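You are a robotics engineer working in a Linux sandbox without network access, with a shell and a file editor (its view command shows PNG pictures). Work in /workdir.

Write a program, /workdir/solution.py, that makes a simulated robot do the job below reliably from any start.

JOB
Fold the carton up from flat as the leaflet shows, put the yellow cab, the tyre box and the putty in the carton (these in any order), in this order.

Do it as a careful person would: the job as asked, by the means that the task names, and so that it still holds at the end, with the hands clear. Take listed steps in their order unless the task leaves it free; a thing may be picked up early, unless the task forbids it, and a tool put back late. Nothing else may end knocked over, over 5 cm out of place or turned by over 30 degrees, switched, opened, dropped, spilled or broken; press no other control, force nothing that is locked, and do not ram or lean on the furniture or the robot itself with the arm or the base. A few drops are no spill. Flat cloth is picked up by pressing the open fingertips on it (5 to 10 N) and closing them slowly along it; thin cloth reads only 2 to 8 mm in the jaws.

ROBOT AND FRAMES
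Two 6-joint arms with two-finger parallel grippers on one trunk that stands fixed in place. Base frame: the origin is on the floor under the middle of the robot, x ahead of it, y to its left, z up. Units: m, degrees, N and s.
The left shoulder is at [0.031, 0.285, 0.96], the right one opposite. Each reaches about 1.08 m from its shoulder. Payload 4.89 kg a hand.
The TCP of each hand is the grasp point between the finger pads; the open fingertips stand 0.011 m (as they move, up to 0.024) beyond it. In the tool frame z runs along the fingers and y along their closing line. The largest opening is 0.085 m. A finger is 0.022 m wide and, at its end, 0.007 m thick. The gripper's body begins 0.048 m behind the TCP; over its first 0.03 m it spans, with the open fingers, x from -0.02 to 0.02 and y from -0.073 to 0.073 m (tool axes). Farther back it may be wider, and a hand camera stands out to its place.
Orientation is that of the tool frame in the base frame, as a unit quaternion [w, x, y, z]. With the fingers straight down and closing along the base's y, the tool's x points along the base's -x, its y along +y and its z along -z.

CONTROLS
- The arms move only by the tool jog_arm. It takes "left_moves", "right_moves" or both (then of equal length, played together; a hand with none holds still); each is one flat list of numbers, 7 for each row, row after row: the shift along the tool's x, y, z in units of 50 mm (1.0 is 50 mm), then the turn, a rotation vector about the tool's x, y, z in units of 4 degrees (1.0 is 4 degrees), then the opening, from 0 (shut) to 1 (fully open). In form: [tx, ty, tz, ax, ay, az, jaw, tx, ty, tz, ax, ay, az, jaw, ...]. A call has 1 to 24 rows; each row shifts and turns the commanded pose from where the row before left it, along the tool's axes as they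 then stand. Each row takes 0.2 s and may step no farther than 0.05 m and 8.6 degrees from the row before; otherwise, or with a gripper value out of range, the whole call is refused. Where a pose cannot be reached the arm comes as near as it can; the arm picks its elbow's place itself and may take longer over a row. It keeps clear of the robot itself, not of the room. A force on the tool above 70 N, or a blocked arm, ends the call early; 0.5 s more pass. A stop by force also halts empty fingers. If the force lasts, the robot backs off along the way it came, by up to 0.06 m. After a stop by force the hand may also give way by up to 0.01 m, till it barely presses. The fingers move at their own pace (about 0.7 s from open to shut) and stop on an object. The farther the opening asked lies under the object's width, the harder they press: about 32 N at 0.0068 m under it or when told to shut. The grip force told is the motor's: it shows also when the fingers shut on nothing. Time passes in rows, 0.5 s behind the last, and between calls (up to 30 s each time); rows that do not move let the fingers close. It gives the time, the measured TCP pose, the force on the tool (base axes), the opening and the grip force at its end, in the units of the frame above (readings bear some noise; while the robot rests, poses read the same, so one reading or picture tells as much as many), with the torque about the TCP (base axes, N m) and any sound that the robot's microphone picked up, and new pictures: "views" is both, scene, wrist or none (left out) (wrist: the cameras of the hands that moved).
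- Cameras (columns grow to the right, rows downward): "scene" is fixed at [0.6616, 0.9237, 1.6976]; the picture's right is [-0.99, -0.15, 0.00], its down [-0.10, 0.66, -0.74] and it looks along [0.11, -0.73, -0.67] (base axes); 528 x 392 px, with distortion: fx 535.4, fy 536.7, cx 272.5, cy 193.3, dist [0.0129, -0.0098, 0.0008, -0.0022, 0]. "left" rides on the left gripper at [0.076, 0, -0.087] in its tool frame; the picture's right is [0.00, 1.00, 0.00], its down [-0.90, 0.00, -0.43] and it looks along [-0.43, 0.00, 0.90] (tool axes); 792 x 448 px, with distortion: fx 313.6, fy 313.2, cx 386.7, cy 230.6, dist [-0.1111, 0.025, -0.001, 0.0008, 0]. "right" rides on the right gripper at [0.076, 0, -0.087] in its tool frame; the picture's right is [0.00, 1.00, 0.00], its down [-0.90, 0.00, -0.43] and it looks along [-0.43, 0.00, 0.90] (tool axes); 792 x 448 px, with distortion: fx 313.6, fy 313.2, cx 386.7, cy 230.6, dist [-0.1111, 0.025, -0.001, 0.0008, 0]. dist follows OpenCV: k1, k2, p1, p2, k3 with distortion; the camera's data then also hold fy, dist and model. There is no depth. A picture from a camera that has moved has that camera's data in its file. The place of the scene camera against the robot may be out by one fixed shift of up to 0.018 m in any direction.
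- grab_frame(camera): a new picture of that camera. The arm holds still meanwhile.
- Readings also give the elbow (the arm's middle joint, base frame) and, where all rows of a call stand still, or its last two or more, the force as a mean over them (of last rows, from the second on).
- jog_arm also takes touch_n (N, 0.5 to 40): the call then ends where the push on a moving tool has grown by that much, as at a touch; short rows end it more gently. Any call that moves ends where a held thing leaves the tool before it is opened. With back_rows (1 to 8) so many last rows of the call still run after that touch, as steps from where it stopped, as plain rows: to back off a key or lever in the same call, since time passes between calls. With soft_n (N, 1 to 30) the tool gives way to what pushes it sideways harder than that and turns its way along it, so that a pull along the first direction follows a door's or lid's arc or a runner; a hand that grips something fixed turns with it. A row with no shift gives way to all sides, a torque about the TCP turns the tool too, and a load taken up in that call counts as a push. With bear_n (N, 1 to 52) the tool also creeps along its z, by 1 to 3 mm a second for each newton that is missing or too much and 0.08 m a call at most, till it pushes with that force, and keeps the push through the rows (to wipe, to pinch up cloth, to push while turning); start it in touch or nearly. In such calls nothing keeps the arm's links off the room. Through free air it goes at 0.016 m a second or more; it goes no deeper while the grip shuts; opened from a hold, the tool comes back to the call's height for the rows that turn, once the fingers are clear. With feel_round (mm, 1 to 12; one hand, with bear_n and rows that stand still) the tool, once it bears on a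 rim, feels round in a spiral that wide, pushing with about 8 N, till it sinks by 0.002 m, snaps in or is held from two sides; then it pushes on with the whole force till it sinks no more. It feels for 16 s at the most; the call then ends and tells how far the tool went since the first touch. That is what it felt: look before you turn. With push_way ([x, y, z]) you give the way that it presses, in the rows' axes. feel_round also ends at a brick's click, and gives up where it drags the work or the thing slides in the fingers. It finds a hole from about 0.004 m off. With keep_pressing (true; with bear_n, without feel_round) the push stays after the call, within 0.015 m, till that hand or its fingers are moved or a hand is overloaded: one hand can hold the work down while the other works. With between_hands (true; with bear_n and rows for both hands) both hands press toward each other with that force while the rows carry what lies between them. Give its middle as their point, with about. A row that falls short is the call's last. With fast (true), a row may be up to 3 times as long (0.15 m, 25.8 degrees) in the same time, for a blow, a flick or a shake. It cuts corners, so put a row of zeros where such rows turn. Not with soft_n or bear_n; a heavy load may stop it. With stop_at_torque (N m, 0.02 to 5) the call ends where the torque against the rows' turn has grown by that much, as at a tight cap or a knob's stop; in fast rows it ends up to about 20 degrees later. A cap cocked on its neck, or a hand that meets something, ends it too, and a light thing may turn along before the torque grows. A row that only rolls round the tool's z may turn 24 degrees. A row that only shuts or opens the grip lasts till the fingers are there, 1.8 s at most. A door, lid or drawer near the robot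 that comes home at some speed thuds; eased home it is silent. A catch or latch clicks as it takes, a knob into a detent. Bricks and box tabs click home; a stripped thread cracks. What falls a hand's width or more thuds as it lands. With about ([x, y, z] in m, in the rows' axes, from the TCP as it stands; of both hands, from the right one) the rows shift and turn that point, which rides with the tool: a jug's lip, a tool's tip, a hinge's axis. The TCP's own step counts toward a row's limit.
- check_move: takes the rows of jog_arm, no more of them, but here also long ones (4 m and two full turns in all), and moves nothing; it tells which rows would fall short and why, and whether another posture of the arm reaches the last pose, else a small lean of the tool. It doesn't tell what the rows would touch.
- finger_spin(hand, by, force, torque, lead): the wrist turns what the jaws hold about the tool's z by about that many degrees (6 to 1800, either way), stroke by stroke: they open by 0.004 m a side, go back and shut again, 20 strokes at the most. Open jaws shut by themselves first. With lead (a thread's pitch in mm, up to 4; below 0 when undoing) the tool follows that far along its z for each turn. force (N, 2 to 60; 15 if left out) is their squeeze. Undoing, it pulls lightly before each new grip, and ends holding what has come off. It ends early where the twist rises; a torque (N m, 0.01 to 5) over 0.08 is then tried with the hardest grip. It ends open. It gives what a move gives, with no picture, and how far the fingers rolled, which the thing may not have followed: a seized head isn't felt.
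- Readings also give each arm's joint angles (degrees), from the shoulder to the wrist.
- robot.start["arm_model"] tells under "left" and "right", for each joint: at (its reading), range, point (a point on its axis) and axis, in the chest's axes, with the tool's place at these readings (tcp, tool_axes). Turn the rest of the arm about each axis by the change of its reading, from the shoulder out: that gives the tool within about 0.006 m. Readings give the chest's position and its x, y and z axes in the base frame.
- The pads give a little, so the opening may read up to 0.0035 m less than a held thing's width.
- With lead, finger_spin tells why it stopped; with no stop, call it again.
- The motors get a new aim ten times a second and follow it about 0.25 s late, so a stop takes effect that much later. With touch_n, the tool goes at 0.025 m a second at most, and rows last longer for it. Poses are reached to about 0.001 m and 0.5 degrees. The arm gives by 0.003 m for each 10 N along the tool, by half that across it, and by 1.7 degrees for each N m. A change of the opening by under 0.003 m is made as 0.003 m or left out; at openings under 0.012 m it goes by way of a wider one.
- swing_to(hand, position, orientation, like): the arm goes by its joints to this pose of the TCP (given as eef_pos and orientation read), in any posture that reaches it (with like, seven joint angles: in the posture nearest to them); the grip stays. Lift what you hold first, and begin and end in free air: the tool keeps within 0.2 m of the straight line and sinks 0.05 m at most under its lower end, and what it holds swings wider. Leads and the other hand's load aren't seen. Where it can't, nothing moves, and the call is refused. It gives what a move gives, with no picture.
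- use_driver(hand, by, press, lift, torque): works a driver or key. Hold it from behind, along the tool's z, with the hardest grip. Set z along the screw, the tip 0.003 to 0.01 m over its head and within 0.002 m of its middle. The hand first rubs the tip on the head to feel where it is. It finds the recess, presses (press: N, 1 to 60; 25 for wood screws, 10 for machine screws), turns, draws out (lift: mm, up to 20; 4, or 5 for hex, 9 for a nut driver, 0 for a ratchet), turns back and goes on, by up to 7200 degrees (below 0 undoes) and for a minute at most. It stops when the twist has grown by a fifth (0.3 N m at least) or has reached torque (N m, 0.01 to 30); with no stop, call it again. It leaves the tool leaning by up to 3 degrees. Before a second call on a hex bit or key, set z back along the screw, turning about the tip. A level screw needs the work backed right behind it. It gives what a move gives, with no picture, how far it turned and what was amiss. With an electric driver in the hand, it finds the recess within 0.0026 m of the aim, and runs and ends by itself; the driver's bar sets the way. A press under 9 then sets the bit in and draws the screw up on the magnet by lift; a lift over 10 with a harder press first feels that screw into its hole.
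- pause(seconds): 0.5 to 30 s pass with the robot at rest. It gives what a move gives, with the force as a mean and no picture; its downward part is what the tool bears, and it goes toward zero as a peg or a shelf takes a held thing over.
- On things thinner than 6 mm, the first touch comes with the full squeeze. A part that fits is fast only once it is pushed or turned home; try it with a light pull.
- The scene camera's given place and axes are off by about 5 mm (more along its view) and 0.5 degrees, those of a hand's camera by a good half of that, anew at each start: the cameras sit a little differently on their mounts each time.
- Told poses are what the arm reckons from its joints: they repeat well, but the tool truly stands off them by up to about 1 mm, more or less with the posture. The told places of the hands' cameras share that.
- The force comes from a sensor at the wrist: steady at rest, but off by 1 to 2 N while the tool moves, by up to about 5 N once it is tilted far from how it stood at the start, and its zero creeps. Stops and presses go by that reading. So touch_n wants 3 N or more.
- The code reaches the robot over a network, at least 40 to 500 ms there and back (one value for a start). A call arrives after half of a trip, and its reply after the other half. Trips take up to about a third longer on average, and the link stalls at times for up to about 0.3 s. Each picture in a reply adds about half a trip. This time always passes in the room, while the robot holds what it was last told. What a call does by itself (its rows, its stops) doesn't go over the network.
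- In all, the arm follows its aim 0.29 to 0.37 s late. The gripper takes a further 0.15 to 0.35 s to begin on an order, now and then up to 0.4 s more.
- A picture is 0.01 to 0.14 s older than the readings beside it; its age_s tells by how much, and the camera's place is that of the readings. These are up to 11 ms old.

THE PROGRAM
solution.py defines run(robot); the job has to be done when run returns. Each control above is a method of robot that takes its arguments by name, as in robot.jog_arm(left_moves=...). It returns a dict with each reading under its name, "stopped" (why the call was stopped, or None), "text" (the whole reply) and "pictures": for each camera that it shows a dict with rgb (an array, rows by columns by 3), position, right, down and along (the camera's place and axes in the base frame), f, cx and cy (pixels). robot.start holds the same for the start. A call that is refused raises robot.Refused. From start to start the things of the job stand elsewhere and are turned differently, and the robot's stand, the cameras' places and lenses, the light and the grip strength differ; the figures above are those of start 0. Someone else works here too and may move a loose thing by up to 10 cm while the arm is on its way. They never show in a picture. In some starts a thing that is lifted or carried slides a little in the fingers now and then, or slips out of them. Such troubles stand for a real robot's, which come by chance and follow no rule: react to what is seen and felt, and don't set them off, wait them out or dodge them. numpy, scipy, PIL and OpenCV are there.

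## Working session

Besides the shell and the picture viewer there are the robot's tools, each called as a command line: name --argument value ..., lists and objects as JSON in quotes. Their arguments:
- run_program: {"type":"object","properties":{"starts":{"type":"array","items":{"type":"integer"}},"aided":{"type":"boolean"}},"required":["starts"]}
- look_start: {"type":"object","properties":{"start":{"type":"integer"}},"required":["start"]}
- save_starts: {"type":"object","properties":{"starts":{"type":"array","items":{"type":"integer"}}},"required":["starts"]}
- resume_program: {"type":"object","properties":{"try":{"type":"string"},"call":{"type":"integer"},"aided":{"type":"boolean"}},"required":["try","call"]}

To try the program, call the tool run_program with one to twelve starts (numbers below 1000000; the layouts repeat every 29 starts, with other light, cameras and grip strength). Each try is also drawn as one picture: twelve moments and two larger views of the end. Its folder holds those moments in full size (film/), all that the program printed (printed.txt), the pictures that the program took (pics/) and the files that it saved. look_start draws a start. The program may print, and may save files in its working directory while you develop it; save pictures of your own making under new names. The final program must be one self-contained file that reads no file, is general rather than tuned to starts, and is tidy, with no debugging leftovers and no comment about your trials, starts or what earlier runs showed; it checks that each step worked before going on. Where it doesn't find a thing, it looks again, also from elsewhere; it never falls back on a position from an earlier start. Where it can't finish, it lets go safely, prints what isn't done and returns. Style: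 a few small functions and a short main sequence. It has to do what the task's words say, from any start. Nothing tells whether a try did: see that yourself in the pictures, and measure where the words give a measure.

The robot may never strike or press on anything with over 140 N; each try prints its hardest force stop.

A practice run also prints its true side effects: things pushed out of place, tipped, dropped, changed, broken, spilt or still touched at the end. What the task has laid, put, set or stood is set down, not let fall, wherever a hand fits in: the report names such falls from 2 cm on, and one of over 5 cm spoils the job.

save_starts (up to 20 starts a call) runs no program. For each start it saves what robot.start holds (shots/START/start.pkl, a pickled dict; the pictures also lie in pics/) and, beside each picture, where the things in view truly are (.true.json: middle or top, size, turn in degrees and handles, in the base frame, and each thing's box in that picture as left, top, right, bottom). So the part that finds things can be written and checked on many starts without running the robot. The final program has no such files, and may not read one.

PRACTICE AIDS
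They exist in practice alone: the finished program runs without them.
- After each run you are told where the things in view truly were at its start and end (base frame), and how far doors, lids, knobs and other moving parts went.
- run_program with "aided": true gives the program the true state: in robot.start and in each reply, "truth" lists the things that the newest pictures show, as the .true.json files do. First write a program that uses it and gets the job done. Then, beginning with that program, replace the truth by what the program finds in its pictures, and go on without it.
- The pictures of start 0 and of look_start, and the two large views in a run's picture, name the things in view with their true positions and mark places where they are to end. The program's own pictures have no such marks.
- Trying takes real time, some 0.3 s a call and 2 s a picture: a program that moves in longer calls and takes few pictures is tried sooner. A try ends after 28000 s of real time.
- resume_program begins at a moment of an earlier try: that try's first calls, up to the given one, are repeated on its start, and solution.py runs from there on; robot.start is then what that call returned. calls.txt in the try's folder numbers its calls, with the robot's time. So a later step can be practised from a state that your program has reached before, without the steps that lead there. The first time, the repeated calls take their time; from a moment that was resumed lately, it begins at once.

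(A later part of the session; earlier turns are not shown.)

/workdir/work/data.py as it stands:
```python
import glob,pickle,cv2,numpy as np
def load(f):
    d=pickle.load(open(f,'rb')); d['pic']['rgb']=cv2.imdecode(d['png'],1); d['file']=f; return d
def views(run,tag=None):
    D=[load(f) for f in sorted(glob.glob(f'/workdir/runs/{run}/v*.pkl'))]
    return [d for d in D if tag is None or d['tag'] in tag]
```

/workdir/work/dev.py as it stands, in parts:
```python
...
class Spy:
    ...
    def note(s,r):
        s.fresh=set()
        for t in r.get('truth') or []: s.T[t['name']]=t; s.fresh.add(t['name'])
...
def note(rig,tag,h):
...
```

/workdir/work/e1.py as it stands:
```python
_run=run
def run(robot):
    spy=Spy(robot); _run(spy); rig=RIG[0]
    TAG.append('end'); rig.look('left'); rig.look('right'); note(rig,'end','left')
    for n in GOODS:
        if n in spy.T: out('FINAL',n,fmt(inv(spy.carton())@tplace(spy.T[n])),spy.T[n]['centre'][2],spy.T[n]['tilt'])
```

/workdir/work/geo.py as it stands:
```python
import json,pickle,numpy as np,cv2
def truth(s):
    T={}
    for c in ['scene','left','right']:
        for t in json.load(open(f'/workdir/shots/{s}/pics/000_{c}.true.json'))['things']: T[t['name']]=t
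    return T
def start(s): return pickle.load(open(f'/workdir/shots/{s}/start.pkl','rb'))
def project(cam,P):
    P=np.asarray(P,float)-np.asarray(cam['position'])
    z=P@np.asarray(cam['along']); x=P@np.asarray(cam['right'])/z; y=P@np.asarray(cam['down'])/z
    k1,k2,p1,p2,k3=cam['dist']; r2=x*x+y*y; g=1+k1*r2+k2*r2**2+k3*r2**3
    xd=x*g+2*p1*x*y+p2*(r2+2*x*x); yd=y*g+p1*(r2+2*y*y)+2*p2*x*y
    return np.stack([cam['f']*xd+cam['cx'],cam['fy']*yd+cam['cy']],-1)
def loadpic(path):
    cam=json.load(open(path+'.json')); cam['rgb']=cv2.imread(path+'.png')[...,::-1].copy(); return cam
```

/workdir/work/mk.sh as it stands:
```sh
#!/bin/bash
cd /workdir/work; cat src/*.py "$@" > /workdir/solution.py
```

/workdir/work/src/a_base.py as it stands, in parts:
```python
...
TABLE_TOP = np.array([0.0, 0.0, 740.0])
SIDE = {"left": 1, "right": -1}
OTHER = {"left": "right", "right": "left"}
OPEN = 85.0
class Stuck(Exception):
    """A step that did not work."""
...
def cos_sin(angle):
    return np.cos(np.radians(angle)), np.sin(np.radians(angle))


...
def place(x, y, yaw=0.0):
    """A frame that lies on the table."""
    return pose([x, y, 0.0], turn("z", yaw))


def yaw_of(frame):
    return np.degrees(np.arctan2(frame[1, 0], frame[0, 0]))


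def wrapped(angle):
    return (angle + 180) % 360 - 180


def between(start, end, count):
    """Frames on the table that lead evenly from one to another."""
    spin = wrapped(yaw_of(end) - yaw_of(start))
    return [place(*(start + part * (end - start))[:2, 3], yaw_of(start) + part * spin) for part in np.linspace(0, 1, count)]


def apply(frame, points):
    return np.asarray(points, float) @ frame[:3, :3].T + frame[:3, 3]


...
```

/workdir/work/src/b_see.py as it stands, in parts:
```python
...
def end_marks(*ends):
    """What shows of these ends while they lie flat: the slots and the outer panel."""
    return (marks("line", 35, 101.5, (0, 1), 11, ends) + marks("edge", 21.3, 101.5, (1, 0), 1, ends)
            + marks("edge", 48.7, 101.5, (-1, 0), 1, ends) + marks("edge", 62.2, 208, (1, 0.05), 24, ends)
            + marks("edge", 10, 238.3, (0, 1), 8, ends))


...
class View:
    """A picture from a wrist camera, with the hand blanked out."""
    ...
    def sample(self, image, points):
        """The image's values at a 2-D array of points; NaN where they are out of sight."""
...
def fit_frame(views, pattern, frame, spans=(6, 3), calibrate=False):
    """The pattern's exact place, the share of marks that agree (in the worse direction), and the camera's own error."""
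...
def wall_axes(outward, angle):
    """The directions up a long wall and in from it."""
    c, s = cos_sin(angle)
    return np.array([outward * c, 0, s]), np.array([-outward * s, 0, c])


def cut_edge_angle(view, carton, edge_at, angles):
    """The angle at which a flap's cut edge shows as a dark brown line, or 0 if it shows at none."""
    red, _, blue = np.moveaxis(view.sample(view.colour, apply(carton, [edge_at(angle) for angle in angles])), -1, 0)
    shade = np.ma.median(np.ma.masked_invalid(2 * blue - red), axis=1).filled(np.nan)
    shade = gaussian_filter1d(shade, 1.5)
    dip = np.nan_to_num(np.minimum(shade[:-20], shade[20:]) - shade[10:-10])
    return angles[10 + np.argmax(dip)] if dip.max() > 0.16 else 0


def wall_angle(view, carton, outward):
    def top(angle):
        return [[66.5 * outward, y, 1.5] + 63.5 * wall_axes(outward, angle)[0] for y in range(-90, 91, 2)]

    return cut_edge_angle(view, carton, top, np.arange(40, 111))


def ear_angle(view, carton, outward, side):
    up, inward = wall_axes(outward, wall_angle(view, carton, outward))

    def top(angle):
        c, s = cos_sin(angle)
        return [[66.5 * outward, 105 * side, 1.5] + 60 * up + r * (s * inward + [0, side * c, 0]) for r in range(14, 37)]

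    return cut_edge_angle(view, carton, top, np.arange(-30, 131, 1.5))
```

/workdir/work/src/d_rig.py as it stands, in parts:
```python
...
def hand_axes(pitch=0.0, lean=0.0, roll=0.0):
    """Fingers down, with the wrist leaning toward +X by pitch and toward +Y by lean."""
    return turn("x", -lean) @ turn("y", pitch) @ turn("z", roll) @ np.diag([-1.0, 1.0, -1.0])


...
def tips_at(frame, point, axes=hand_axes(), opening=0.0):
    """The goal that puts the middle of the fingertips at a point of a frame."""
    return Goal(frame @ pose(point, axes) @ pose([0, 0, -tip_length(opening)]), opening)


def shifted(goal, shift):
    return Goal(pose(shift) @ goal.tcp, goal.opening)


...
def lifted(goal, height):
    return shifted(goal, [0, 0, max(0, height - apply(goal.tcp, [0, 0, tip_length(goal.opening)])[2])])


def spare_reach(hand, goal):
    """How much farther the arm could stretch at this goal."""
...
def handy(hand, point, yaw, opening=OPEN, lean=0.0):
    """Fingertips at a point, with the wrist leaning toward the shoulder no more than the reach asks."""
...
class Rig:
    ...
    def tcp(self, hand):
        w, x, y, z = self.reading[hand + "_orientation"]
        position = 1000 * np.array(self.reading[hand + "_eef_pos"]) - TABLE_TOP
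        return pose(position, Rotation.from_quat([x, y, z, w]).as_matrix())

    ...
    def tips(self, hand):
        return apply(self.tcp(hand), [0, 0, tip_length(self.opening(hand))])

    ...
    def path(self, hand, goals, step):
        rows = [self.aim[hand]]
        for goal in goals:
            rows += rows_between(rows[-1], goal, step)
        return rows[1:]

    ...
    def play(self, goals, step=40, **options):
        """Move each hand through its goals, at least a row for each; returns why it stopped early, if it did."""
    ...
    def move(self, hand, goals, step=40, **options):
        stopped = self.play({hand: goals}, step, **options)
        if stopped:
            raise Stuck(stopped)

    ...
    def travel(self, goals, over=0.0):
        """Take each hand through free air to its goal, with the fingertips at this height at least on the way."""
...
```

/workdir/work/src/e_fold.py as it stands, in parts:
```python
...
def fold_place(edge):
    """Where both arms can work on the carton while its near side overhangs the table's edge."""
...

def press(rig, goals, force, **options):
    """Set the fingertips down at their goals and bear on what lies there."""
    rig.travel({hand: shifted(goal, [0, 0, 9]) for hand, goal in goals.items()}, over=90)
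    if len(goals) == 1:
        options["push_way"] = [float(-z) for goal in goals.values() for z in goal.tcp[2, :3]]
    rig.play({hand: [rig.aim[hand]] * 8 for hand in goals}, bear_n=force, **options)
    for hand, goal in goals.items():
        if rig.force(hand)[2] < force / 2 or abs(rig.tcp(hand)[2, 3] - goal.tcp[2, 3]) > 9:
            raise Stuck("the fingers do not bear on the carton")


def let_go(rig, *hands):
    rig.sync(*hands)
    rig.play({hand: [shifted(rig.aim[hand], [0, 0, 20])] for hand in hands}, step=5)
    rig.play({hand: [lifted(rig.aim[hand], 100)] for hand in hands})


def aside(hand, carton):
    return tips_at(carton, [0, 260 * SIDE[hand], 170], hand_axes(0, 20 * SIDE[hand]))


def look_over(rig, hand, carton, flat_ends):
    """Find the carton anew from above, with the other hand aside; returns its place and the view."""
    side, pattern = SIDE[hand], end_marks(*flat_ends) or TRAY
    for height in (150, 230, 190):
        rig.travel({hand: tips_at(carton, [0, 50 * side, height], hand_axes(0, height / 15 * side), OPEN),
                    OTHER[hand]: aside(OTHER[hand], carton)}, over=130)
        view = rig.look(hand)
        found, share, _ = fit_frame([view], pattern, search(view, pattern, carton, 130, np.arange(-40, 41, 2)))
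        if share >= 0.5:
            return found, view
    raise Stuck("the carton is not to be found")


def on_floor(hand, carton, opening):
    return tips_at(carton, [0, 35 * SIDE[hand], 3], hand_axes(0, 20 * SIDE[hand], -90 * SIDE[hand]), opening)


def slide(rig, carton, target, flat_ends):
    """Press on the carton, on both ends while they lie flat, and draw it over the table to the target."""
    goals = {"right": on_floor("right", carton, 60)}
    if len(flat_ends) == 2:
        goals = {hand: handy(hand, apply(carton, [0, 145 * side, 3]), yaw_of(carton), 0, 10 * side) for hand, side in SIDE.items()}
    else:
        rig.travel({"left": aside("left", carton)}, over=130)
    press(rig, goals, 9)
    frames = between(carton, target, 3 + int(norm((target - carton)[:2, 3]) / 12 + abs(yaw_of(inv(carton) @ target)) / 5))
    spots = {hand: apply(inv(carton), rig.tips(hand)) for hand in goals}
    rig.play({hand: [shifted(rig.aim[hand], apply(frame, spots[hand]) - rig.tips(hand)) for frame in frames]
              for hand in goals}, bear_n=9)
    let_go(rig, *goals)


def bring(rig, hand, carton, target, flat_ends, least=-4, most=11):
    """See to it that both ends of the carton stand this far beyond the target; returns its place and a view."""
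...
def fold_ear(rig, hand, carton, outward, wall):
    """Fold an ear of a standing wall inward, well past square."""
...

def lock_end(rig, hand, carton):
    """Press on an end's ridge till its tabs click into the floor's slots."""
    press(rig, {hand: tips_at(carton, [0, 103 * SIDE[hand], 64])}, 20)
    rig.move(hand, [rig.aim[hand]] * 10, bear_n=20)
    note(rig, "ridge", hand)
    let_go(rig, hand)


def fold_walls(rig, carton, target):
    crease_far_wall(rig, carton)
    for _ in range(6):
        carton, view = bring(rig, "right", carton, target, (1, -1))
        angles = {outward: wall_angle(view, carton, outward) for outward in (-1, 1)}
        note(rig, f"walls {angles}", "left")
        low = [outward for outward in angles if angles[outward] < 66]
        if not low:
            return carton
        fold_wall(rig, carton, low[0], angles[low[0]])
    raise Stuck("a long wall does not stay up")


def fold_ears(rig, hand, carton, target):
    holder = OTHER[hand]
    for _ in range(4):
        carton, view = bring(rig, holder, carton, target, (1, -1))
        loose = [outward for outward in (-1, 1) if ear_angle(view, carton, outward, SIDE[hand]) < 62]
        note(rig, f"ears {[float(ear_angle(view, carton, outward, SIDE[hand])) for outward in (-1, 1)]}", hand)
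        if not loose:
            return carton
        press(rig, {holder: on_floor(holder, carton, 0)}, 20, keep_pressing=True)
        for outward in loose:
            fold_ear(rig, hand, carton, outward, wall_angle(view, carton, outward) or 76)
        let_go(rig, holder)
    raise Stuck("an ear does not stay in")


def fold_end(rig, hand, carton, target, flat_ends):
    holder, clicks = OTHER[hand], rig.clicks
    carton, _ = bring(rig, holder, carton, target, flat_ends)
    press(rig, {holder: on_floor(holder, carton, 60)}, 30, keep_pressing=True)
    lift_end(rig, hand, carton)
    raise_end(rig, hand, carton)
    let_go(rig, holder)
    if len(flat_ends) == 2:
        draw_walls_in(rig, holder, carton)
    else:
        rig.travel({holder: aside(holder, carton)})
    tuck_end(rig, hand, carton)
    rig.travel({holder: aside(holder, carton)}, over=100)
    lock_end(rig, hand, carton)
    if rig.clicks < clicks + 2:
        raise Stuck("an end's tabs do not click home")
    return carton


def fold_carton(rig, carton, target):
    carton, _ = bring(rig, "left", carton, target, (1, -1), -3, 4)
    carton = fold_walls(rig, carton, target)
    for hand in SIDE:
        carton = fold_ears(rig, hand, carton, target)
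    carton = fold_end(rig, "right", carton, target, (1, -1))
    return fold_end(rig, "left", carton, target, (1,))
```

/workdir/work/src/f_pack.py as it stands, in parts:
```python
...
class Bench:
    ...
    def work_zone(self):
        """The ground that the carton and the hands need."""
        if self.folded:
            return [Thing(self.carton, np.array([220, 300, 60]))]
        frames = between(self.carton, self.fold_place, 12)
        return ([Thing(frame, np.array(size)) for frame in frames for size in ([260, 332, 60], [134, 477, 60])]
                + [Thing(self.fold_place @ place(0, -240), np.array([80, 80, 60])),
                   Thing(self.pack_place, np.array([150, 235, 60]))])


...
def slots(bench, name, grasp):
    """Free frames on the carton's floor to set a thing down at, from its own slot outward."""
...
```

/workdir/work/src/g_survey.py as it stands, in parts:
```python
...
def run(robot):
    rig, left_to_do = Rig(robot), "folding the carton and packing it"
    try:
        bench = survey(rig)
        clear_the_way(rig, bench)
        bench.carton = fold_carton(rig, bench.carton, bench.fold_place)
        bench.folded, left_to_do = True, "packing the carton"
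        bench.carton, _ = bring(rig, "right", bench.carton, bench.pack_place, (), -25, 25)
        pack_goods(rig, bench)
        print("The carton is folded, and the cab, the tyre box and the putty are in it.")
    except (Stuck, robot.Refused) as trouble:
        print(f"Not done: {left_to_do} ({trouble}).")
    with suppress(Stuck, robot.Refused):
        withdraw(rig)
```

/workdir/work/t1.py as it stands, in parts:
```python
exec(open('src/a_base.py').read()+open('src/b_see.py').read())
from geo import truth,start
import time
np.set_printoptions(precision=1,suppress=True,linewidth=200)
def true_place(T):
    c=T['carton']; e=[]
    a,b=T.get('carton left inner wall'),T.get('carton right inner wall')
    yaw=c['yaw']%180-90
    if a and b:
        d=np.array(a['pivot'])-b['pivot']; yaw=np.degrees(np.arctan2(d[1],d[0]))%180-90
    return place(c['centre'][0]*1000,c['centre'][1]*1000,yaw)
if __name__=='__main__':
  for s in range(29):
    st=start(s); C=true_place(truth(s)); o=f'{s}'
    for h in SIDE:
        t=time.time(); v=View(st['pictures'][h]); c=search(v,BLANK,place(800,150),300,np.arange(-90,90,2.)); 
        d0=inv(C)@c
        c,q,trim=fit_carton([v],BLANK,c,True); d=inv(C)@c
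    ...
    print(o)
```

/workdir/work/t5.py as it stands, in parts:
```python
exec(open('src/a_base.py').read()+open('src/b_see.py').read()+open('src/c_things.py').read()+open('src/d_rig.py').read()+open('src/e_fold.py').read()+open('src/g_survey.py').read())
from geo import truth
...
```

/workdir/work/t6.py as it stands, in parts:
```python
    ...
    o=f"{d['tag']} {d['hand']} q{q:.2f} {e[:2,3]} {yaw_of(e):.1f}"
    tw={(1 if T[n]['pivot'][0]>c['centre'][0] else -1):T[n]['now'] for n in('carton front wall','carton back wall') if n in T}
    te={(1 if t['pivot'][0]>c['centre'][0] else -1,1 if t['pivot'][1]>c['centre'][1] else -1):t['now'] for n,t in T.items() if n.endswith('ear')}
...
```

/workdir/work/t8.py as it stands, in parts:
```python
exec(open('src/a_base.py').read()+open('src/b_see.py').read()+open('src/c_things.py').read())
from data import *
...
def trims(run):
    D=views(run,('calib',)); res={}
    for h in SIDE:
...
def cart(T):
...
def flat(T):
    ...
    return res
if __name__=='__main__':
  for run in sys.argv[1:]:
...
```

```bash
cd /workdir/runs; for r in 034_start{10,22,28} 035_start{12,29,38,42,43,51,52}; do echo == $r $(grep -o "fold ([^)]*) pack ([^)]*)" $r/log.txt) $(grep -m1 "walls {" $r/log.txt | grep -o "g [0-9.]*"); awk '/walls \{/{exit} /look left/{printf "%s ", $5}' $r/log.txt; echo;  awk '/ridge/{n++} n==2&&/look right/{printf "%s ", $5} n==2&&/seen/{exit}' $r/log.txt; echo; done; cd ../work; cat > t12.py <<'EOF'
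from t8 import *
run=sys.argv[1]; tr=trims(run); d=load(f'/workdir/runs/{run}/v{sys.argv[2]}.pkl'); v=View(d['pic'],tr[d['hand']])
cv2.imwrite('v.png',cv2.resize(np.clip(v.rgb,0,255).astype(np.uint8)[...,::-1],None,fx=2,fy=2,interpolation=cv2.INTER_CUBIC))
EOF
python t12.py 035_start51 191
```

```text
== 034_start10 fold (742.6,158.6,0.2) pack (788.2,8.8,0.2) g 19.6
(813.0,167.4,4.0) (751.2,159.9,1.2) (745.1,158.7,0.4) 
(751.8,161.8,0.2) (787.5,29.7,1.6) (788.0,13.2,1.5) 
== 034_start22 fold (693.2,214.5,-0.0) pack (738.1,74.5,-0.0) g 30.4
(826.4,233.3,-23.9) (724.4,219.4,-10.0) (703.1,216.2,-3.8) (696.8,215.6,-1.6) (695.4,215.2,-0.8) (694.5,215.2,-0.6) 
(701.0,218.8,-0.7) (737.1,77.4,0.8) 
== 034_start28 fold (626.9,212.4,-45.2) pack (630.3,152.3,-45.2) g 36.0
(864.0,237.3,-12.0) (657.6,206.4,-37.4) (633.0,211.5,-43.5) (629.2,212.0,-44.8) 
(632.4,210.8,-43.9) (631.1,163.3,-42.5) 
== 035_start12 fold (644.2,211.1,0.3) pack (689.6,121.3,0.3)
(772.0,310.1,-47.6) (692.6,223.9,-20.5) (666.9,214.2,-9.3) (655.0,213.7,-4.3) (649.6,213.2,-1.9) (646.8,212.1,-0.8) (646.4,212.1,-0.4) 

== 035_start29 fold (643.4,212.8,0.3) pack (688.8,123.0,0.3) g 25.2
(779.7,97.4,-33.7) (670.3,205.2,-9.0) (650.7,212.7,-2.6) (646.4,212.9,-0.8) (644.5,213.6,-0.1) 
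(647.2,214.7,-0.1) (683.4,138.8,2.3) (686.0,126.3,2.4) (686.2,126.1,2.2) 
== 035_start38 fold (642.6,214.8,0.0) pack (687.7,124.8,0.0) g 20.6
(759.9,39.7,4.7) (670.0,192.4,4.7) (648.8,210.8,1.6) (644.5,214.1,0.5) 
(651.7,214.6,-0.6) (684.2,140.8,2.2) (685.8,128.4,2.3) (685.7,128.4,2.1) 
== 035_start42 fold (644.5,211.9,-0.3) pack (689.1,121.6,-0.3) g 33.5
(845.2,253.9,-15.4) (679.8,218.9,-8.4) (652.4,214.3,-3.2) (647.9,213.4,-1.5) (646.5,213.2,-1.0) (646.2,212.8,-0.7) 
(652.2,211.6,-1.1) (685.1,138.8,1.0) (686.8,125.9,1.2) (686.8,125.8,1.0) 
== 035_start43 fold (642.9,211.0,0.1) pack (688.0,131.1,0.1) g 29.6
(759.2,231.0,19.5) (668.3,211.6,7.9) (652.9,210.6,3.8) (647.1,210.8,1.8) (645.2,210.0,1.0) (645.0,210.1,1.0) (644.8,210.3,0.9) (645.0,210.2,0.9) (644.9,210.1,0.8) (644.6,210.0,0.8) (644.8,210.1,0.8) (644.4,209.8,0.7) 
(648.5,210.9,0.1) (681.2,145.3,2.7) (685.4,134.9,2.5) (685.2,134.7,2.7) 
== 035_start51 fold (694.2,214.0,0.3) pack (739.8,74.2,0.3) g 26.4
(827.2,234.6,-23.6) (729.5,218.0,-11.2) (706.1,215.2,-4.4) (698.8,214.9,-1.6) (696.6,214.7,-0.7) (696.1,214.5,-0.3) (695.3,214.6,-0.1) 

== 035_start52 fold (743.6,162.2,-0.1) pack (788.3,2.1,-0.1) g 30.9
(817.6,63.7,16.8) (762.2,148.3,6.0) (748.8,159.6,1.7) (745.7,161.7,0.7) (745.3,162.1,0.3) 
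(749.3,162.3,0.4) (785.1,18.7,1.5) (786.7,6.2,1.2) (786.8,6.2,1.3) 
035_start51 left calib share 0.83
035_start51 right calib share 0.75
```

View /workdir/work/v.png

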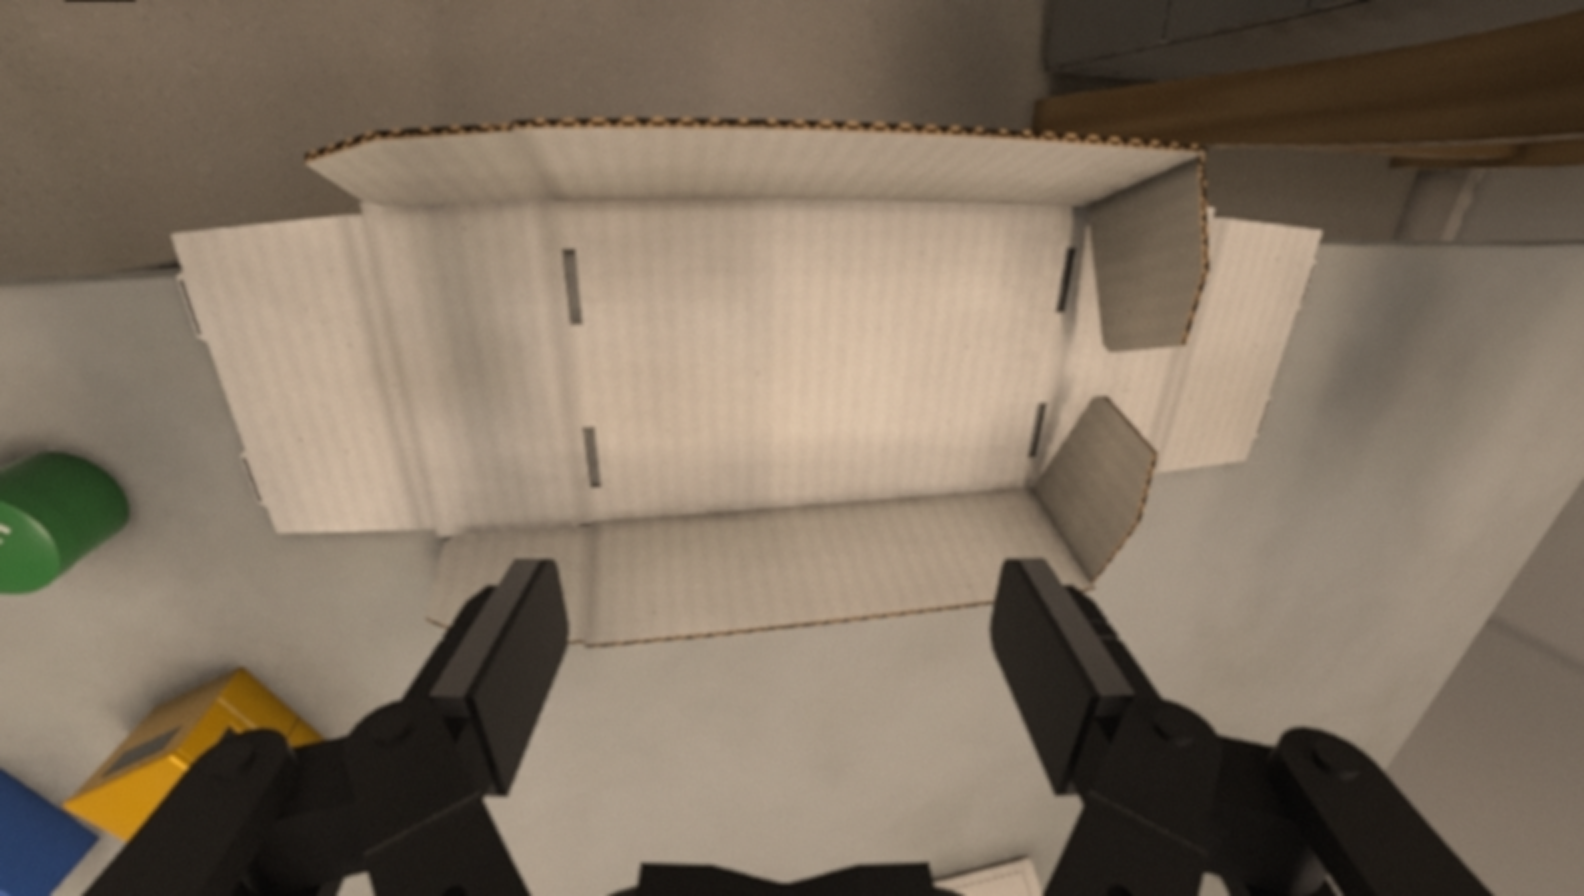

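```bash
cd /workdir/work; cat > t13.py <<'EOF'
from t8 import *
import pickle,os
def build(runs):
    res=[]
    for run in runs:
        tr=trims(run)
        for d in views(run,('over',)):
            T=d['T']; c=T['carton']
            if len(flat(T))<2: continue
            v=View(d['pic'],tr[d['hand']]); P=end_marks(1,-1); F,q,_=fit_frame([v],P,cart(T),(8,3))
            loc=lambda t:np.sign(apply(inv(F),np.array(t['pivot'])*1000-TABLE_TOP)).astype(int)
            tw={loc(T[n])[0]:T[n]['now'] for n in('carton front wall','carton back wall') if n in d['fresh']}
            te={tuple(loc(t)[:2]):t['now'] for n,t in T.items() if n.endswith('ear') and n in d['fresh']}
            if max(tw.values(),default=0)>10: res.append((d['file'],tr[d['hand']],d['hand'],F,tw,te))
    return res
def ecases():
    if not os.path.exists('ecases.pkl'): pickle.dump(build(['034_start10','034_start22','034_start28']+[f'035_start{s}' for s in(29,38,42,43,51,52)]),open('ecases.pkl','wb'))
    return pickle.load(open('ecases.pkl','rb'))
def dipf(view,carton,edge_at,angles):
    red,_,blue=np.moveaxis(view.sample(view.colour,apply(carton,[edge_at(a) for a in angles])),-1,0)
    shade=np.ma.median(np.ma.masked_invalid(2*blue-red),axis=1).filled(np.nan); shade=gaussian_filter1d(shade,1.5)
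    dip=np.nan_to_num(np.minimum(shade[:-20],shade[20:])-shade[10:-10]); return angles[10+np.argmax(dip)],dip.max()
if __name__=='__main__':
  for f,tr,hand,F,tw,te in ecases():
    v=View(load(f)['pic'],tr); o=f[14:25]+f[-8:-4]+hand[0]
    for ow in(-1,1):
        a,s=dipf(v,F,lambda a:[[66.5*ow,y,1.5]+63.5*wall_axes(ow,a)[0] for y in range(-90,91,2)],np.arange(40,111)); o+=f' | W {a:3} ({tw.get(ow,-9):2.0f}) {s:.2f}'
        if min(tw.values())>50:
            up,inw=wall_axes(ow,a); sd=-SIDE[hand]
            b,s=dipf(v,F,lambda b:[[66.5*ow,105*sd,1.5]+60*up+r*(cos_sin(b)[1]*inw+[0,sd*cos_sin(b)[0],0]) for r in range(14,37)],np.arange(-30,131,1.5)); o+=f' e {b:3.0f} ({te.get((ow,sd),-9):2.0f}) {s:.2f}'
    print(o)
EOF
python t13.py | grep -v calib
```

```text
034_start10v090r | W  87 ( 1) 0.08 | W  59 (24) 0.04
034_start10v103r | W  76 (77) 0.29 | W  58 (24) 0.03
034_start10v115r | W  76 (77) 0.36 e  26 (-0) 0.34 | W  78 (77) 0.43 e   2 (-0) 0.47
034_start10v117r | W  76 (77) 0.32 e  26 (-0) 0.30 | W  78 (77) 0.42 e   2 (-0) 0.50
034_start10v134r | W  71 (71) 0.40 e  87 (82) 0.40 | W  74 (73) 0.36 e  84 (80) 0.32
034_start10v136l | W  71 (71) 0.69 e   2 (-0) 0.61 | W  74 (73) 0.54 e   2 (-0) 0.55
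034_start10v153l | W  69 (69) 0.68 e  90 (85) 0.90 | W  72 (71) 0.52 e  87 (84) 0.71
034_start10v155l | W  69 (69) 0.73 e  90 (85) 0.94 | W  72 (71) 0.51 e  86 (84) 0.76
034_start22v128r | W  87 ( 1) 0.09 | W  60 (24) 0.03
034_start22v141r | W  76 (76) 0.78 | W  60 (24) 0.03
034_start22v153r | W  76 (76) 0.77 e   0 (-0) 0.52 | W  80 (79) 0.70 e  -2 (-1) 0.67
034_start22v155r | W  76 (76) 0.70 e  26 (-0) 0.48 | W  80 (79) 0.71 e  -2 (-1) 0.61
034_start22v172r | W  70 (71) 0.61 e  88 (83) 0.85 | W  76 (74) 0.68 e  82 (80) 0.71
034_start22v174l | W  71 (71) 0.52 e   0 (-0) 0.89 | W  76 (74) 0.46 e  -2 (-1) 0.53
034_start22v192l | W  69 (69) 0.74 e  88 (84) 0.94 | W  73 (72) 0.45 e  86 (83) 0.66
034_start22v194l | W  69 (69) 0.70 e  88 (84) 0.91 | W  73 (72) 0.45 e  84 (83) 0.60
034_start28v106r | W  87 ( 1) 0.09 | W  57 (24) 0.01
034_start28v120r | W  76 (76) 0.59 | W  57 (24) 0.02
034_start28v132r | W  76 (76) 0.58 e  26 (-0) 0.41 | W  79 (78) 0.44 e   2 (-1) 0.45
034_start28v134r | W  76 (76) 0.58 e  26 (-0) 0.39 | W  79 (78) 0.44 e   2 (-1) 0.44
034_start28v151r | W  70 (70) 0.46 e  88 (84) 0.48 | W  74 (73) 0.43 e  86 (81) 0.28
034_start28v153l | W  70 (70) 0.47 e   0 (-0) 0.53 | W  74 (73) 0.31 e   2 (-1) 0.38
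034_start28v170l | W  68 (68) 0.48 e  90 (85) 0.74 | W  73 (72) 0.31 e  86 (83) 0.49
034_start28v172l | W  68 (68) 0.46 e  90 (85) 0.73 | W  73 (72) 0.30 e  86 (83) 0.49
035_start29v092r | W  88 ( 1) 0.07 | W  58 (24) 0.03
035_start29v106r | W  76 (76) 0.47 | W  56 (24) 0.02
035_start29v119r | W  76 (76) 0.42 e  26 (-0) 0.33 | W  80 (78) 0.37 e  -2 (-1) 0.33
035_start29v121r | W  76 (76) 0.45 e  27 (-0) 0.32 | W  80 (78) 0.37 e  -2 (-1) 0.35
035_start29v138r | W  70 (70) 0.45 e  88 (83) 0.48 | W  76 (74) 0.38 e  82 (80) 0.24
035_start29v140l | W  70 (70) 0.46 e   2 (-0) 0.51 | W  76 (74) 0.25 e  -2 (-1) 0.33
035_start29v157l | W  68 (68) 0.43 e  92 (86) 0.56 | W  74 (72) 0.23 e  84 (83) 0.40
035_start29v159l | W  68 (68) 0.44 e  92 (86) 0.56 | W  74 (72) 0.23 e  84 (83) 0.40
035_start38v072r | W  86 ( 1) 0.10 | W  60 (24) 0.02
035_start38v085r | W  76 (76) 0.71 | W  60 (24) 0.03
035_start38v097r | W  76 (76) 0.67 e   2 (-0) 0.42 | W  79 (78) 0.61 e   2 (-0) 0.59
035_start38v099r | W  76 (76) 0.67 e   2 (-0) 0.39 | W  79 (78) 0.60 e   2 (-0) 0.54
035_start38v116r | W  70 (70) 0.49 e  87 (84) 0.78 | W  75 (73) 0.59 e  82 (80) 0.57
035_start38v118l | W  70 (70) 0.52 e   0 (-0) 0.72 | W  75 (73) 0.45 e  -2 (-0) 0.35
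035_start38v135l | W  69 (68) 0.56 e  88 (86) 0.83 | W  72 (70) 0.35 e  86 (83) 0.57
035_start38v137l | W  69 (68) 0.55 e  88 (86) 0.83 | W  72 (70) 0.37 e  86 (83) 0.60
035_start42v115r | W  87 ( 1) 0.09 | W  60 (24) 0.03
035_start42v128r | W  77 (78) 0.47 | W  59 (24) 0.03
035_start42v141r | W  78 (78) 0.38 e  22 (-0) 0.40 | W  79 (78) 0.50 e   2 (-0) 0.56
035_start42v143r | W  78 (78) 0.41 e  21 (-0) 0.36 | W  79 (78) 0.49 e   2 (-0) 0.50
035_start42v160r | W  71 (71) 0.62 e  87 (83) 0.60 | W  73 (72) 0.51 e  86 (82) 0.41
035_start42v162l | W  71 (71) 0.52 e   2 (-0) 0.59 | W  73 (72) 0.28 e   2 (-0) 0.32
035_start42v179l | W  70 (70) 0.45 e  90 (86) 0.63 | W  73 (71) 0.27 e  86 (84) 0.42
035_start42v181l | W  70 (70) 0.47 e  90 (86) 0.61 | W  73 (71) 0.28 e  86 (84) 0.44
035_start43v164r | W  87 ( 1) 0.08 | W  58 (24) 0.04
035_start43v178r | W  76 (76) 0.49 | W  58 (24) 0.02
035_start43v190r | W  76 (76) 0.53 e  26 (-0) 0.53 | W  79 (78) 0.64 e  -2 (-1) 1.00
035_start43v192r | W  76 (76) 0.77 e  26 (-0) 0.52 | W  79 (78) 0.69 e  -2 (-1) 0.95
035_start43v209r | W  70 (70) 0.51 e  86 (82) 1.07 | W  74 (73) 0.61 e  82 (80) 0.76
035_start43v211l | W  70 (70) 0.52 e   0 (-0) 0.46 | W  75 (73) 0.30 e  -2 (-1) 0.38
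035_start43v228l | W  68 (68) 0.55 e  90 (85) 0.68 | W  73 (71) 0.30 e  86 (83) 0.47
035_start43v230l | W  68 (68) 0.53 e  90 (85) 0.47 | W  73 (71) 0.30 e  86 (83) 0.48
035_start51v146r | W  87 ( 1) 0.08 | W  56 (24) 0.02
035_start51v159r | W  76 (76) 0.24 | W  55 (24) 0.01
035_start51v172r | W  76 (76) 0.28 e  26 (-0) 0.25 | W  79 (78) 0.28 e   0 (-0) 0.25
035_start51v174r | W  76 (76) 0.27 e  26 (-0) 0.29 | W  79 (78) 0.28 e   0 (-0) 0.26
035_start51v191r | W  70 (70) 0.27 e  90 (84) 0.26 | W  75 (73) 0.29 e  86 (80) 0.13
035_start51v203r | W  70 (70) 0.29 e  90 (84) 0.28 | W  72 (71) 0.29 e  90 (84) 0.14
035_start51v215r | W  70 (70) 0.27 e  90 (84) 0.28 | W  71 (69) 0.30 e  90 (85) 0.15
035_start52v091r | W  87 ( 1) 0.10 | W  58 (25) 0.02
035_start52v104r | W  75 (75) 0.35 | W  57 (25) 0.02
035_start52v116r | W  75 (75) 0.39 e  28 (-0) 0.50 | W  80 (78) 0.30 e  -2 (-1) 0.30
035_start52v118r | W  75 (75) 0.35 e  28 (-0) 0.54 | W  80 (78) 0.29 e  -2 (-1) 0.32
035_start52v136r | W  68 (68) 0.36 e  92 (85) 0.34 | W  75 (74) 0.30 e  84 (80) 0.22
035_start52v138l | W  68 (68) 0.55 e   2 (-0) 0.50 | W  75 (74) 0.35 e  -2 (-1) 0.40
035_start52v155l | W  67 (67) 0.51 e  90 (86) 0.21 | W  72 (71) 0.36 e  86 (83) 0.50
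035_start52v157l | W  67 (67) 0.59 e  92 (86) 0.41 | W  73 (71) 0.35 e  86 (83) 0.54
```

```bash
cd /workdir/work; cat > t14.py <<'EOF'
from t13 import *
def dip2(col,angles,k,sig):
    red,g,blue=np.moveaxis(col,-1,0)
    shade=np.ma.median(np.ma.masked_invalid(k*blue-red),axis=1).filled(np.nan); shade=gaussian_filter1d(shade,sig)
    dip=np.nan_to_num(np.minimum(shade[:-20],shade[20:])-shade[10:-10]); return angles[10+np.argmax(dip)],dip.max(),dip
W=[];E=[]
A=np.arange(40,111);Bn=np.arange(-30,131,1.5)
for f,tr,hand,F,tw,te in ecases():
    v=View(load(f)['pic'],tr)
    for ow in(-1,1):
        col=v.sample(v.colour,apply(F,[[[66.5*ow,y,1.5]+63.5*wall_axes(ow,a)[0] for y in range(-90,91,2)] for a in A])); W.append((col,tw[ow]))
        if min(tw.values())>50:
            a=dip2(col,A,2,1.5)[0]; up,inw=wall_axes(ow,a); sd=-SIDE[hand]
            E.append((v.sample(v.colour,apply(F,[[[66.5*ow,105*sd,1.5]+60*up+r*(cos_sin(b)[1]*inw+[0,sd*cos_sin(b)[0],0]) for r in range(14,37)] for b in Bn])),te[(ow,sd)]))
for k in(1,1.2,1.5,2):
  for sig in(1,1.5,2.5):
    r=np.array([[*dip2(c,A,k,sig)[:2],t] for c,t in W]); pos=r[:,2]>50
    e=[(dip2(c,Bn,k,sig),t) for c,t in E]; inn=Bn[10:-10]>62
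    print(k,sig,f'wall pos min {r[pos,1].min():.3f} neg max {r[~pos,1].max():.3f} err {np.abs(r[pos,0]-r[pos,2]).max():.0f}',
      f'| ear folded: in min {min(d[2][inn].max() for d,t in e if t>60):.3f} out max {max(d[2][~inn].max() for d,t in e if t>60):.3f} ratio {min(d[2][inn].max()/max(1e-3,d[2][~inn].max()) for d,t in e if t>60):.1f}',
      f'| flat: out min {min(d[2][~inn].max() for d,t in e if t<60):.3f} in max {max(d[2][inn].max() for d,t in e if t<60):.3f}')
EOF
python t14.py
```

```text
1 1 wall pos min 0.079 neg max 0.014 err 2 | ear folded: in min 0.102 out max 0.101 ratio 3.1 | flat: out min 0.015 in max 0.009
1 1.5 wall pos min 0.066 neg max 0.010 err 2 | ear folded: in min 0.091 out max 0.092 ratio 3.0 | flat: out min 0.008 in max 0.008
1 2.5 wall pos min 0.042 neg max 0.006 err 3 | ear folded: in min 0.063 out max 0.073 ratio 2.8 | flat: out min -0.001 in max 0.007
1.2 1 wall pos min 0.134 neg max 0.029 err 2 | ear folded: in min 0.113 out max 0.152 ratio 2.5 | flat: out min 0.101 in max 0.023
1.2 1.5 wall pos min 0.113 neg max 0.024 err 2 | ear folded: in min 0.101 out max 0.140 ratio 2.3 | flat: out min 0.060 in max 0.022
1.2 2.5 wall pos min 0.068 neg max 0.018 err 3 | ear folded: in min 0.075 out max 0.112 ratio 2.0 | flat: out min 0.029 in max 0.019
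1.5 1 wall pos min 0.197 neg max 0.062 err 2 | ear folded: in min 0.131 out max 0.230 ratio 1.9 | flat: out min 0.167 in max 0.042
1.5 1.5 wall pos min 0.162 neg max 0.053 err 2 | ear folded: in min 0.113 out max 0.212 ratio 1.7 | flat: out min 0.129 in max 0.041
1.5 2.5 wall pos min 0.097 neg max 0.040 err 2 | ear folded: in min 0.077 out max 0.172 ratio 1.5 | flat: out min 0.070 in max 0.033
2 1 wall pos min 0.281 neg max 0.119 err 2 | ear folded: in min 0.156 out max 0.355 ratio 1.5 | flat: out min 0.282 in max 0.074
2 1.5 wall pos min 0.228 neg max 0.101 err 2 | ear folded: in min 0.131 out max 0.328 ratio 1.2 | flat: out min 0.251 in max 0.072
2 2.5 wall pos min 0.107 neg max 0.077 err 20 | ear folded: in min 0.081 out max 0.266 ratio 1.1 | flat: out min 0.145 in max 0.060
```

```bash
cd /workdir/work; python - <<'EOF'
p='src/b_see.py'; s=open(p).read()
s=s.replace("np.ma.masked_invalid(2 * blue - red)","np.ma.masked_invalid(1.3 * blue - red)").replace("shade = gaussian_filter1d(shade, 1.5)","shade = gaussian_filter1d(shade, 1)").replace("dip.max() > 0.16","dip.max() > 0.07")
s=s.replace('''def ear_angle(view, carton, outward, side):
''','''def ear_stands_in(view, carton, outward, side):
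''').replace("return cut_edge_angle(view, carton, top, np.arange(-30, 131, 1.5))","return cut_edge_angle(view, carton, top, np.arange(45, 131, 1.5)) > 62")
open(p,'w').write(s)

p='src/a_base.py'; s=open(p).read()
old=s[s.index("def between("):s.index("def apply(")]
s=s.replace(old,'''def between(start, end, parts):
    """The frames on the table at these parts of the way from one to another."""
    spin = wrapped(yaw_of(end) - yaw_of(start))
    return [place(*(start + part * (end - start))[:2, 3], yaw_of(start) + part * spin) for part in parts]


''')
open(p,'w').write(s)

p='src/f_pack.py'; s=open(p).read()
s=s.replace("between(self.carton, self.fold_place, 12)","between(self.carton, self.fold_place, np.linspace(0, 1, 12))")
open(p,'w').write(s)

p='src/e_fold.py'; s=open(p).read()
old=s[s.index("def press("):s.index("def let_go(")]
s=s.replace(old,'''def press(rig, goals, force, **options):
    """Set the fingertips down at their goals and bear on what lies there."""
    rig.travel({hand: shifted(goal, [0, 0, 9]) for hand, goal in goals.items()}, over=90)
    if len(goals) == 1:
        options["push_way"] = [float(-z) for goal in goals.values() for z in goal.tcp[2, :3]]
    for _ in range(2):
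        rig.play({hand: [rig.aim[hand]] * 8 for hand in goals}, bear_n=force, **options)
        if all(rig.force(hand)[2] > force / 3 and abs(rig.tcp(hand)[2, 3] - goal.tcp[2, 3]) < 9 for hand, goal in goals.items()):
            return
    raise Stuck("the fingers do not bear on the carton")


''')
s=s.replace('''    return tips_at(carton, [0, 260 * SIDE[hand], 170], hand_axes(0, 20 * SIDE[hand]))''',
'''    return handy(hand, apply(carton, [0, 260 * SIDE[hand], 170]), yaw_of(carton), 0, 20 * SIDE[hand])''')
s=s.replace('''        rig.travel({hand: tips_at(carton, [0, 50 * side, height], hand_axes(0, height / 15 * side), OPEN),
                    OTHER[hand]: aside(OTHER[hand], carton)}, over=130)
''','''        above = handy(hand, apply(carton, [0, 50 * side, height]), yaw_of(carton), OPEN, height / 15 * side)
        rig.travel({hand: above, OTHER[hand]: aside(OTHER[hand], carton)}, over=130)
''')
old=s[s.index("    frames = between(carton, target, 3 +"):s.index("    rig.play({hand: [shifted(rig.aim[hand], apply(frame, spots[hand])")]
s=s.replace(old,'''    spots = {hand: apply(inv(carton), rig.tips(hand)) for hand in goals}
    way = max(norm(apply(target - carton, spot)) for spot in spots.values())
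    slippage = min(0.4 * way + 2.5, 10)
    frames = between(carton, target, np.linspace(0, 1 + slippage / way, 4 + int(way / 10)))
''')
old=s[s.index("def lock_end("):s.index("def fold_walls(")]
s=s.replace(old,'''def lock_end(rig, hand, carton, clicks):
    """Press on an end's ridge till this many clicks have been heard in all: its tabs going into the floor's slots."""
    for x, force in ((0, 20), (-35, 25), (35, 25)):
        press(rig, {hand: tips_at(carton, [x, 103 * SIDE[hand], 64])}, force)
        rig.move(hand, [rig.aim[hand]] * 10, bear_n=force)
        note(rig, "ridge", hand)
        let_go(rig, hand)
        if rig.clicks >= clicks:
            return
    raise Stuck("an end's tabs do not click home")


''')
old=s[s.index("def fold_ears("):s.index("def fold_end(")]
s=s.replace(old,'''def fold_ears(rig, hand, carton, target):
    holder = OTHER[hand]
    for looker in (holder, holder, hand, holder):
        carton, view = bring(rig, looker, carton, target, (1, -1))
        loose = [outward for outward in (-1, 1) if not ear_stands_in(view, carton, outward, SIDE[hand])]
        note(rig, f"ears {loose}", hand)
        if not loose:
            return carton
        rig.travel({hand: aside(hand, carton)})
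        press(rig, {holder: on_floor(holder, carton, 0)}, 20, keep_pressing=True)
        for outward in loose:
            fold_ear(rig, hand, carton, outward, wall_angle(view, carton, outward) or 76)
        let_go(rig, holder)
    raise Stuck("an ear does not stay in")


''')
s=s.replace('''    lock_end(rig, hand, carton)
    if rig.clicks < clicks + 2:
        raise Stuck("an end's tabs do not click home")
''','''    lock_end(rig, hand, carton, clicks + 2)
''')
s=s.replace("(1, -1), -3, 4)","(1, -1), -3.5, 4.5)")
open(p,'w').write(s)
EOF
sed -n '/^def slide/,/^def behind/p' src/e_fold.py
python - <<'EOF'
import os
os.chdir('/workdir/work')
import glob
exec(''.join(open(f).read() for f in sorted(glob.glob('src/*.py'))))
from geo import truth
EX={s:600 for s in range(29)}; EX.update({s:650 for s in (4,11,15,16,18,21,22,24,25)}); EX.update({s:700 for s in (10,23)}); EX[6]=610
tl=lambda g:np.degrees(np.arccos(min(1,-g.tcp[2,2])))
for s in range(29):
    T=truth(s); c=T['carton']; C=place(c['centre'][0]*1000,c['centre'][1]*1000,c['yaw']%180-90)
    e=place(EX[s],C[1,3],0) if s!=28 else place(*C[:2,3],-45)@place(-190,0)
    F=fold_place(e); o=f'{s}'
    for K in (C,F,F@place(10,0)):
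        G=[('right',aside('right',K)),('left',aside('left',K))]+[(h,handy(h,apply(K,[0,50*SIDE[h],150]),yaw_of(K),OPEN,10*SIDE[h])) for h in SIDE]
        if K is C: G=G[:1]+G[2:3]+[(h,handy(h,apply(K,[0,145*sd,3]),yaw_of(K),0,10*sd)) for h,sd in SIDE.items()]
        o+=' |'+''.join(f' {tl(g):.0f}/{spare_reach(h,lifted(g,90)):.0f}' for h,g in G)
    print(o)
EOF
```

```text
def slide(rig, carton, target, flat_ends):
    """Press on the carton, on both ends while they lie flat, and draw it over the table to the target."""
    goals = {"right": on_floor("right", carton, 60)}
    if len(flat_ends) == 2:
        goals = {hand: handy(hand, apply(carton, [0, 145 * side, 3]), yaw_of(carton), 0, 10 * side) for hand, side in SIDE.items()}
    else:
        rig.travel({"left": aside("left", carton)}, over=130)
    press(rig, goals, 9)
    spots = {hand: apply(inv(carton), rig.tips(hand)) for hand in goals}
    way = max(norm(apply(target - carton, spot)) for spot in spots.values())
    slippage = min(0.4 * way + 2.5, 10)
    frames = between(carton, target, np.linspace(0, 1 + slippage / way, 4 + int(way / 10)))
    rig.play({hand: [shifted(rig.aim[hand], apply(frame, spots[hand]) - rig.tips(hand)) for frame in frames]
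              for hand in goals}, bear_n=9)
    let_go(rig, *goals)


def bring(rig, hand, carton, target, flat_ends, least=-4, most=11):
    """See to it that both ends of the carton stand this far beyond the target; returns its place and a view."""
    for _ in range(12):
        carton, view = look_over(rig, hand, carton, flat_ends)
        x, y, _ = apply(inv(target) @ carton, [[0, 215, 0], [0, -215, 0]]).T
        if least < x.min() and x.max() < most and abs(y.mean()) < 12:
            return carton, view
        slide(rig, carton, target, flat_ends)
        carton = target
    raise Stuck("the carton does not slide to its place")


def behind_flap(hinge, outward, length, angle, tilt, depth):
0 | 20/325 10/92 10/70 10/206 | 20/250 20/284 10/305 10/113 | 20/241 20/275 10/296 10/106
1 | 20/18 10/126 10/157 17/34 | 20/250 20/284 10/305 10/113 | 20/241 20/275 10/296 10/106
2 | 20/225 10/165 10/174 10/148 | 20/250 20/285 10/305 10/114 | 20/241 20/276 10/296 10/107
3 | 20/40 10/145 10/209 10/62 | 20/250 20/284 10/305 10/113 | 20/241 20/275 10/296 10/106
4 | 20/85 10/137 10/150 10/23 | 20/205 20/238 10/258 10/75 | 20/196 20/229 10/249 10/67
5 | 20/124 10/97 10/98 10/44 | 20/250 20/285 10/305 10/114 | 20/241 20/276 10/296 10/107
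6 | 20/77 10/146 10/162 10/21 | 20/241 20/276 10/296 10/107 | 20/233 20/267 10/286 10/100
7 | 20/76 10/178 10/201 10/29 | 20/250 20/285 10/305 10/114 | 20/241 20/276 10/296 10/107
8 | 20/168 10/134 10/118 10/60 | 20/249 20/284 10/306 10/111 | 20/240 20/275 10/296 10/104
9 | 20/156 10/155 10/205 10/148 | 20/249 20/284 10/306 10/111 | 20/240 20/275 10/296 10/104
10 | 20/86 10/140 10/171 10/52 | 20/178 20/202 10/201 10/68 | 20/169 20/193 10/191 10/60
11 | 20/61 10/182 10/223 10/41 | 20/205 20/239 10/258 10/75 | 20/196 20/230 10/249 10/68
12 | 20/229 10/116 10/57 10/87 | 20/249 20/284 10/306 10/111 | 20/240 20/275 10/296 10/104
13 | 20/131 10/90 10/78 10/33 | 20/249 20/284 10/305 10/112 | 20/240 20/275 10/296 10/105
14 | 20/20 10/228 10/280 10/17 | 20/250 20/285 10/305 10/114 | 20/241 20/276 10/296 10/107
15 | 20/40 10/132 10/171 10/21 | 20/206 20/239 10/258 10/76 | 20/197 20/230 10/249 10/68
16 | 20/56 10/211 10/255 10/39 | 20/206 20/239 10/258 10/77 | 20/197 20/230 10/248 10/70
17 | 20/264 10/149 10/111 10/128 | 20/249 20/284 10/306 10/111 | 20/240 20/275 10/296 10/104
18 | 39/26 10/212 10/298 25/27 | 20/206 20/239 10/258 10/77 | 20/197 20/230 10/248 10/70
19 | 20/62 10/156 10/177 13/36 | 20/249 20/284 10/305 10/112 | 20/240 20/275 10/296 10/105
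20 | 20/258 10/41 9/38 10/136 | 20/249 20/284 10/305 10/113 | 20/241 20/275 10/296 10/106
21 | 20/161 10/100 10/85 10/56 | 20/206 20/239 10/258 10/76 | 20/197 20/230 10/249 10/68
22 | 20/193 10/91 10/68 10/77 | 20/206 20/239 10/258 10/76 | 20/197 20/230 10/249 10/68
23 | 20/25 10/129 10/193 10/48 | 20/177 20/202 10/201 10/67 | 20/168 20/193 10/192 10/59
24 | 35/32 10/135 10/167 35/26 | 20/205 20/239 10/258 10/75 | 20/196 20/230 10/249 10/68
25 | 20/105 10/69 10/92 10/61 | 20/205 20/239 10/258 10/75 | 20/196 20/230 10/249 10/68
26 | 20/219 10/170 10/167 10/125 | 20/249 20/284 10/305 10/113 | 20/241 20/275 10/296 10/106
27 | 20/241 10/64 10/45 10/128 | 20/249 20/284 10/305 10/112 | 20/240 20/275 10/296 10/105
28 | 20/106 10/75 10/70 10/19 | 20/390 20/65 10/242 10/146 | 20/390 20/59 10/234 10/146
```

```bash
cd /workdir/work; sed -i 's/bench.pack_place, (), -25, 25)/bench.pack_place, (), -30, 30)/' src/g_survey.py; ./mk.sh dev.py e1.py; grep -n "ear_angle" /workdir/solution.py; python -c "
import ast;ast.parse(open('/workdir/solution.py').read())"; cat > sum.sh <<'EOF'
#!/bin/bash
for d in /workdir/runs/$1_*; do echo "== $(basename $d) slides: $(awk '/walls \{/{exit} /look left/{n++} END{print n-1}' $d/log.txt) walls $(grep -c 'wall held' $d/log.txt) ears $(grep -c 'ear held' $d/log.txt) ridge $(grep -c 'ridge' $d/log.txt) carried $(grep -c carried $d/log.txt) gmax $(grep 'grip:' $d/log.txt | grep -o ' g [0-9.]*' | sort -k2 -n | tail -1) $(grep FINAL $d/log.txt | sed -E 's/FINAL [a-z ]*//' | tr '\n' ' ')"; grep -E "STUCK" $d/log.txt | cut -c1-170; done
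EOF
chmod +x sum.sh
```

```text
(no output)
```

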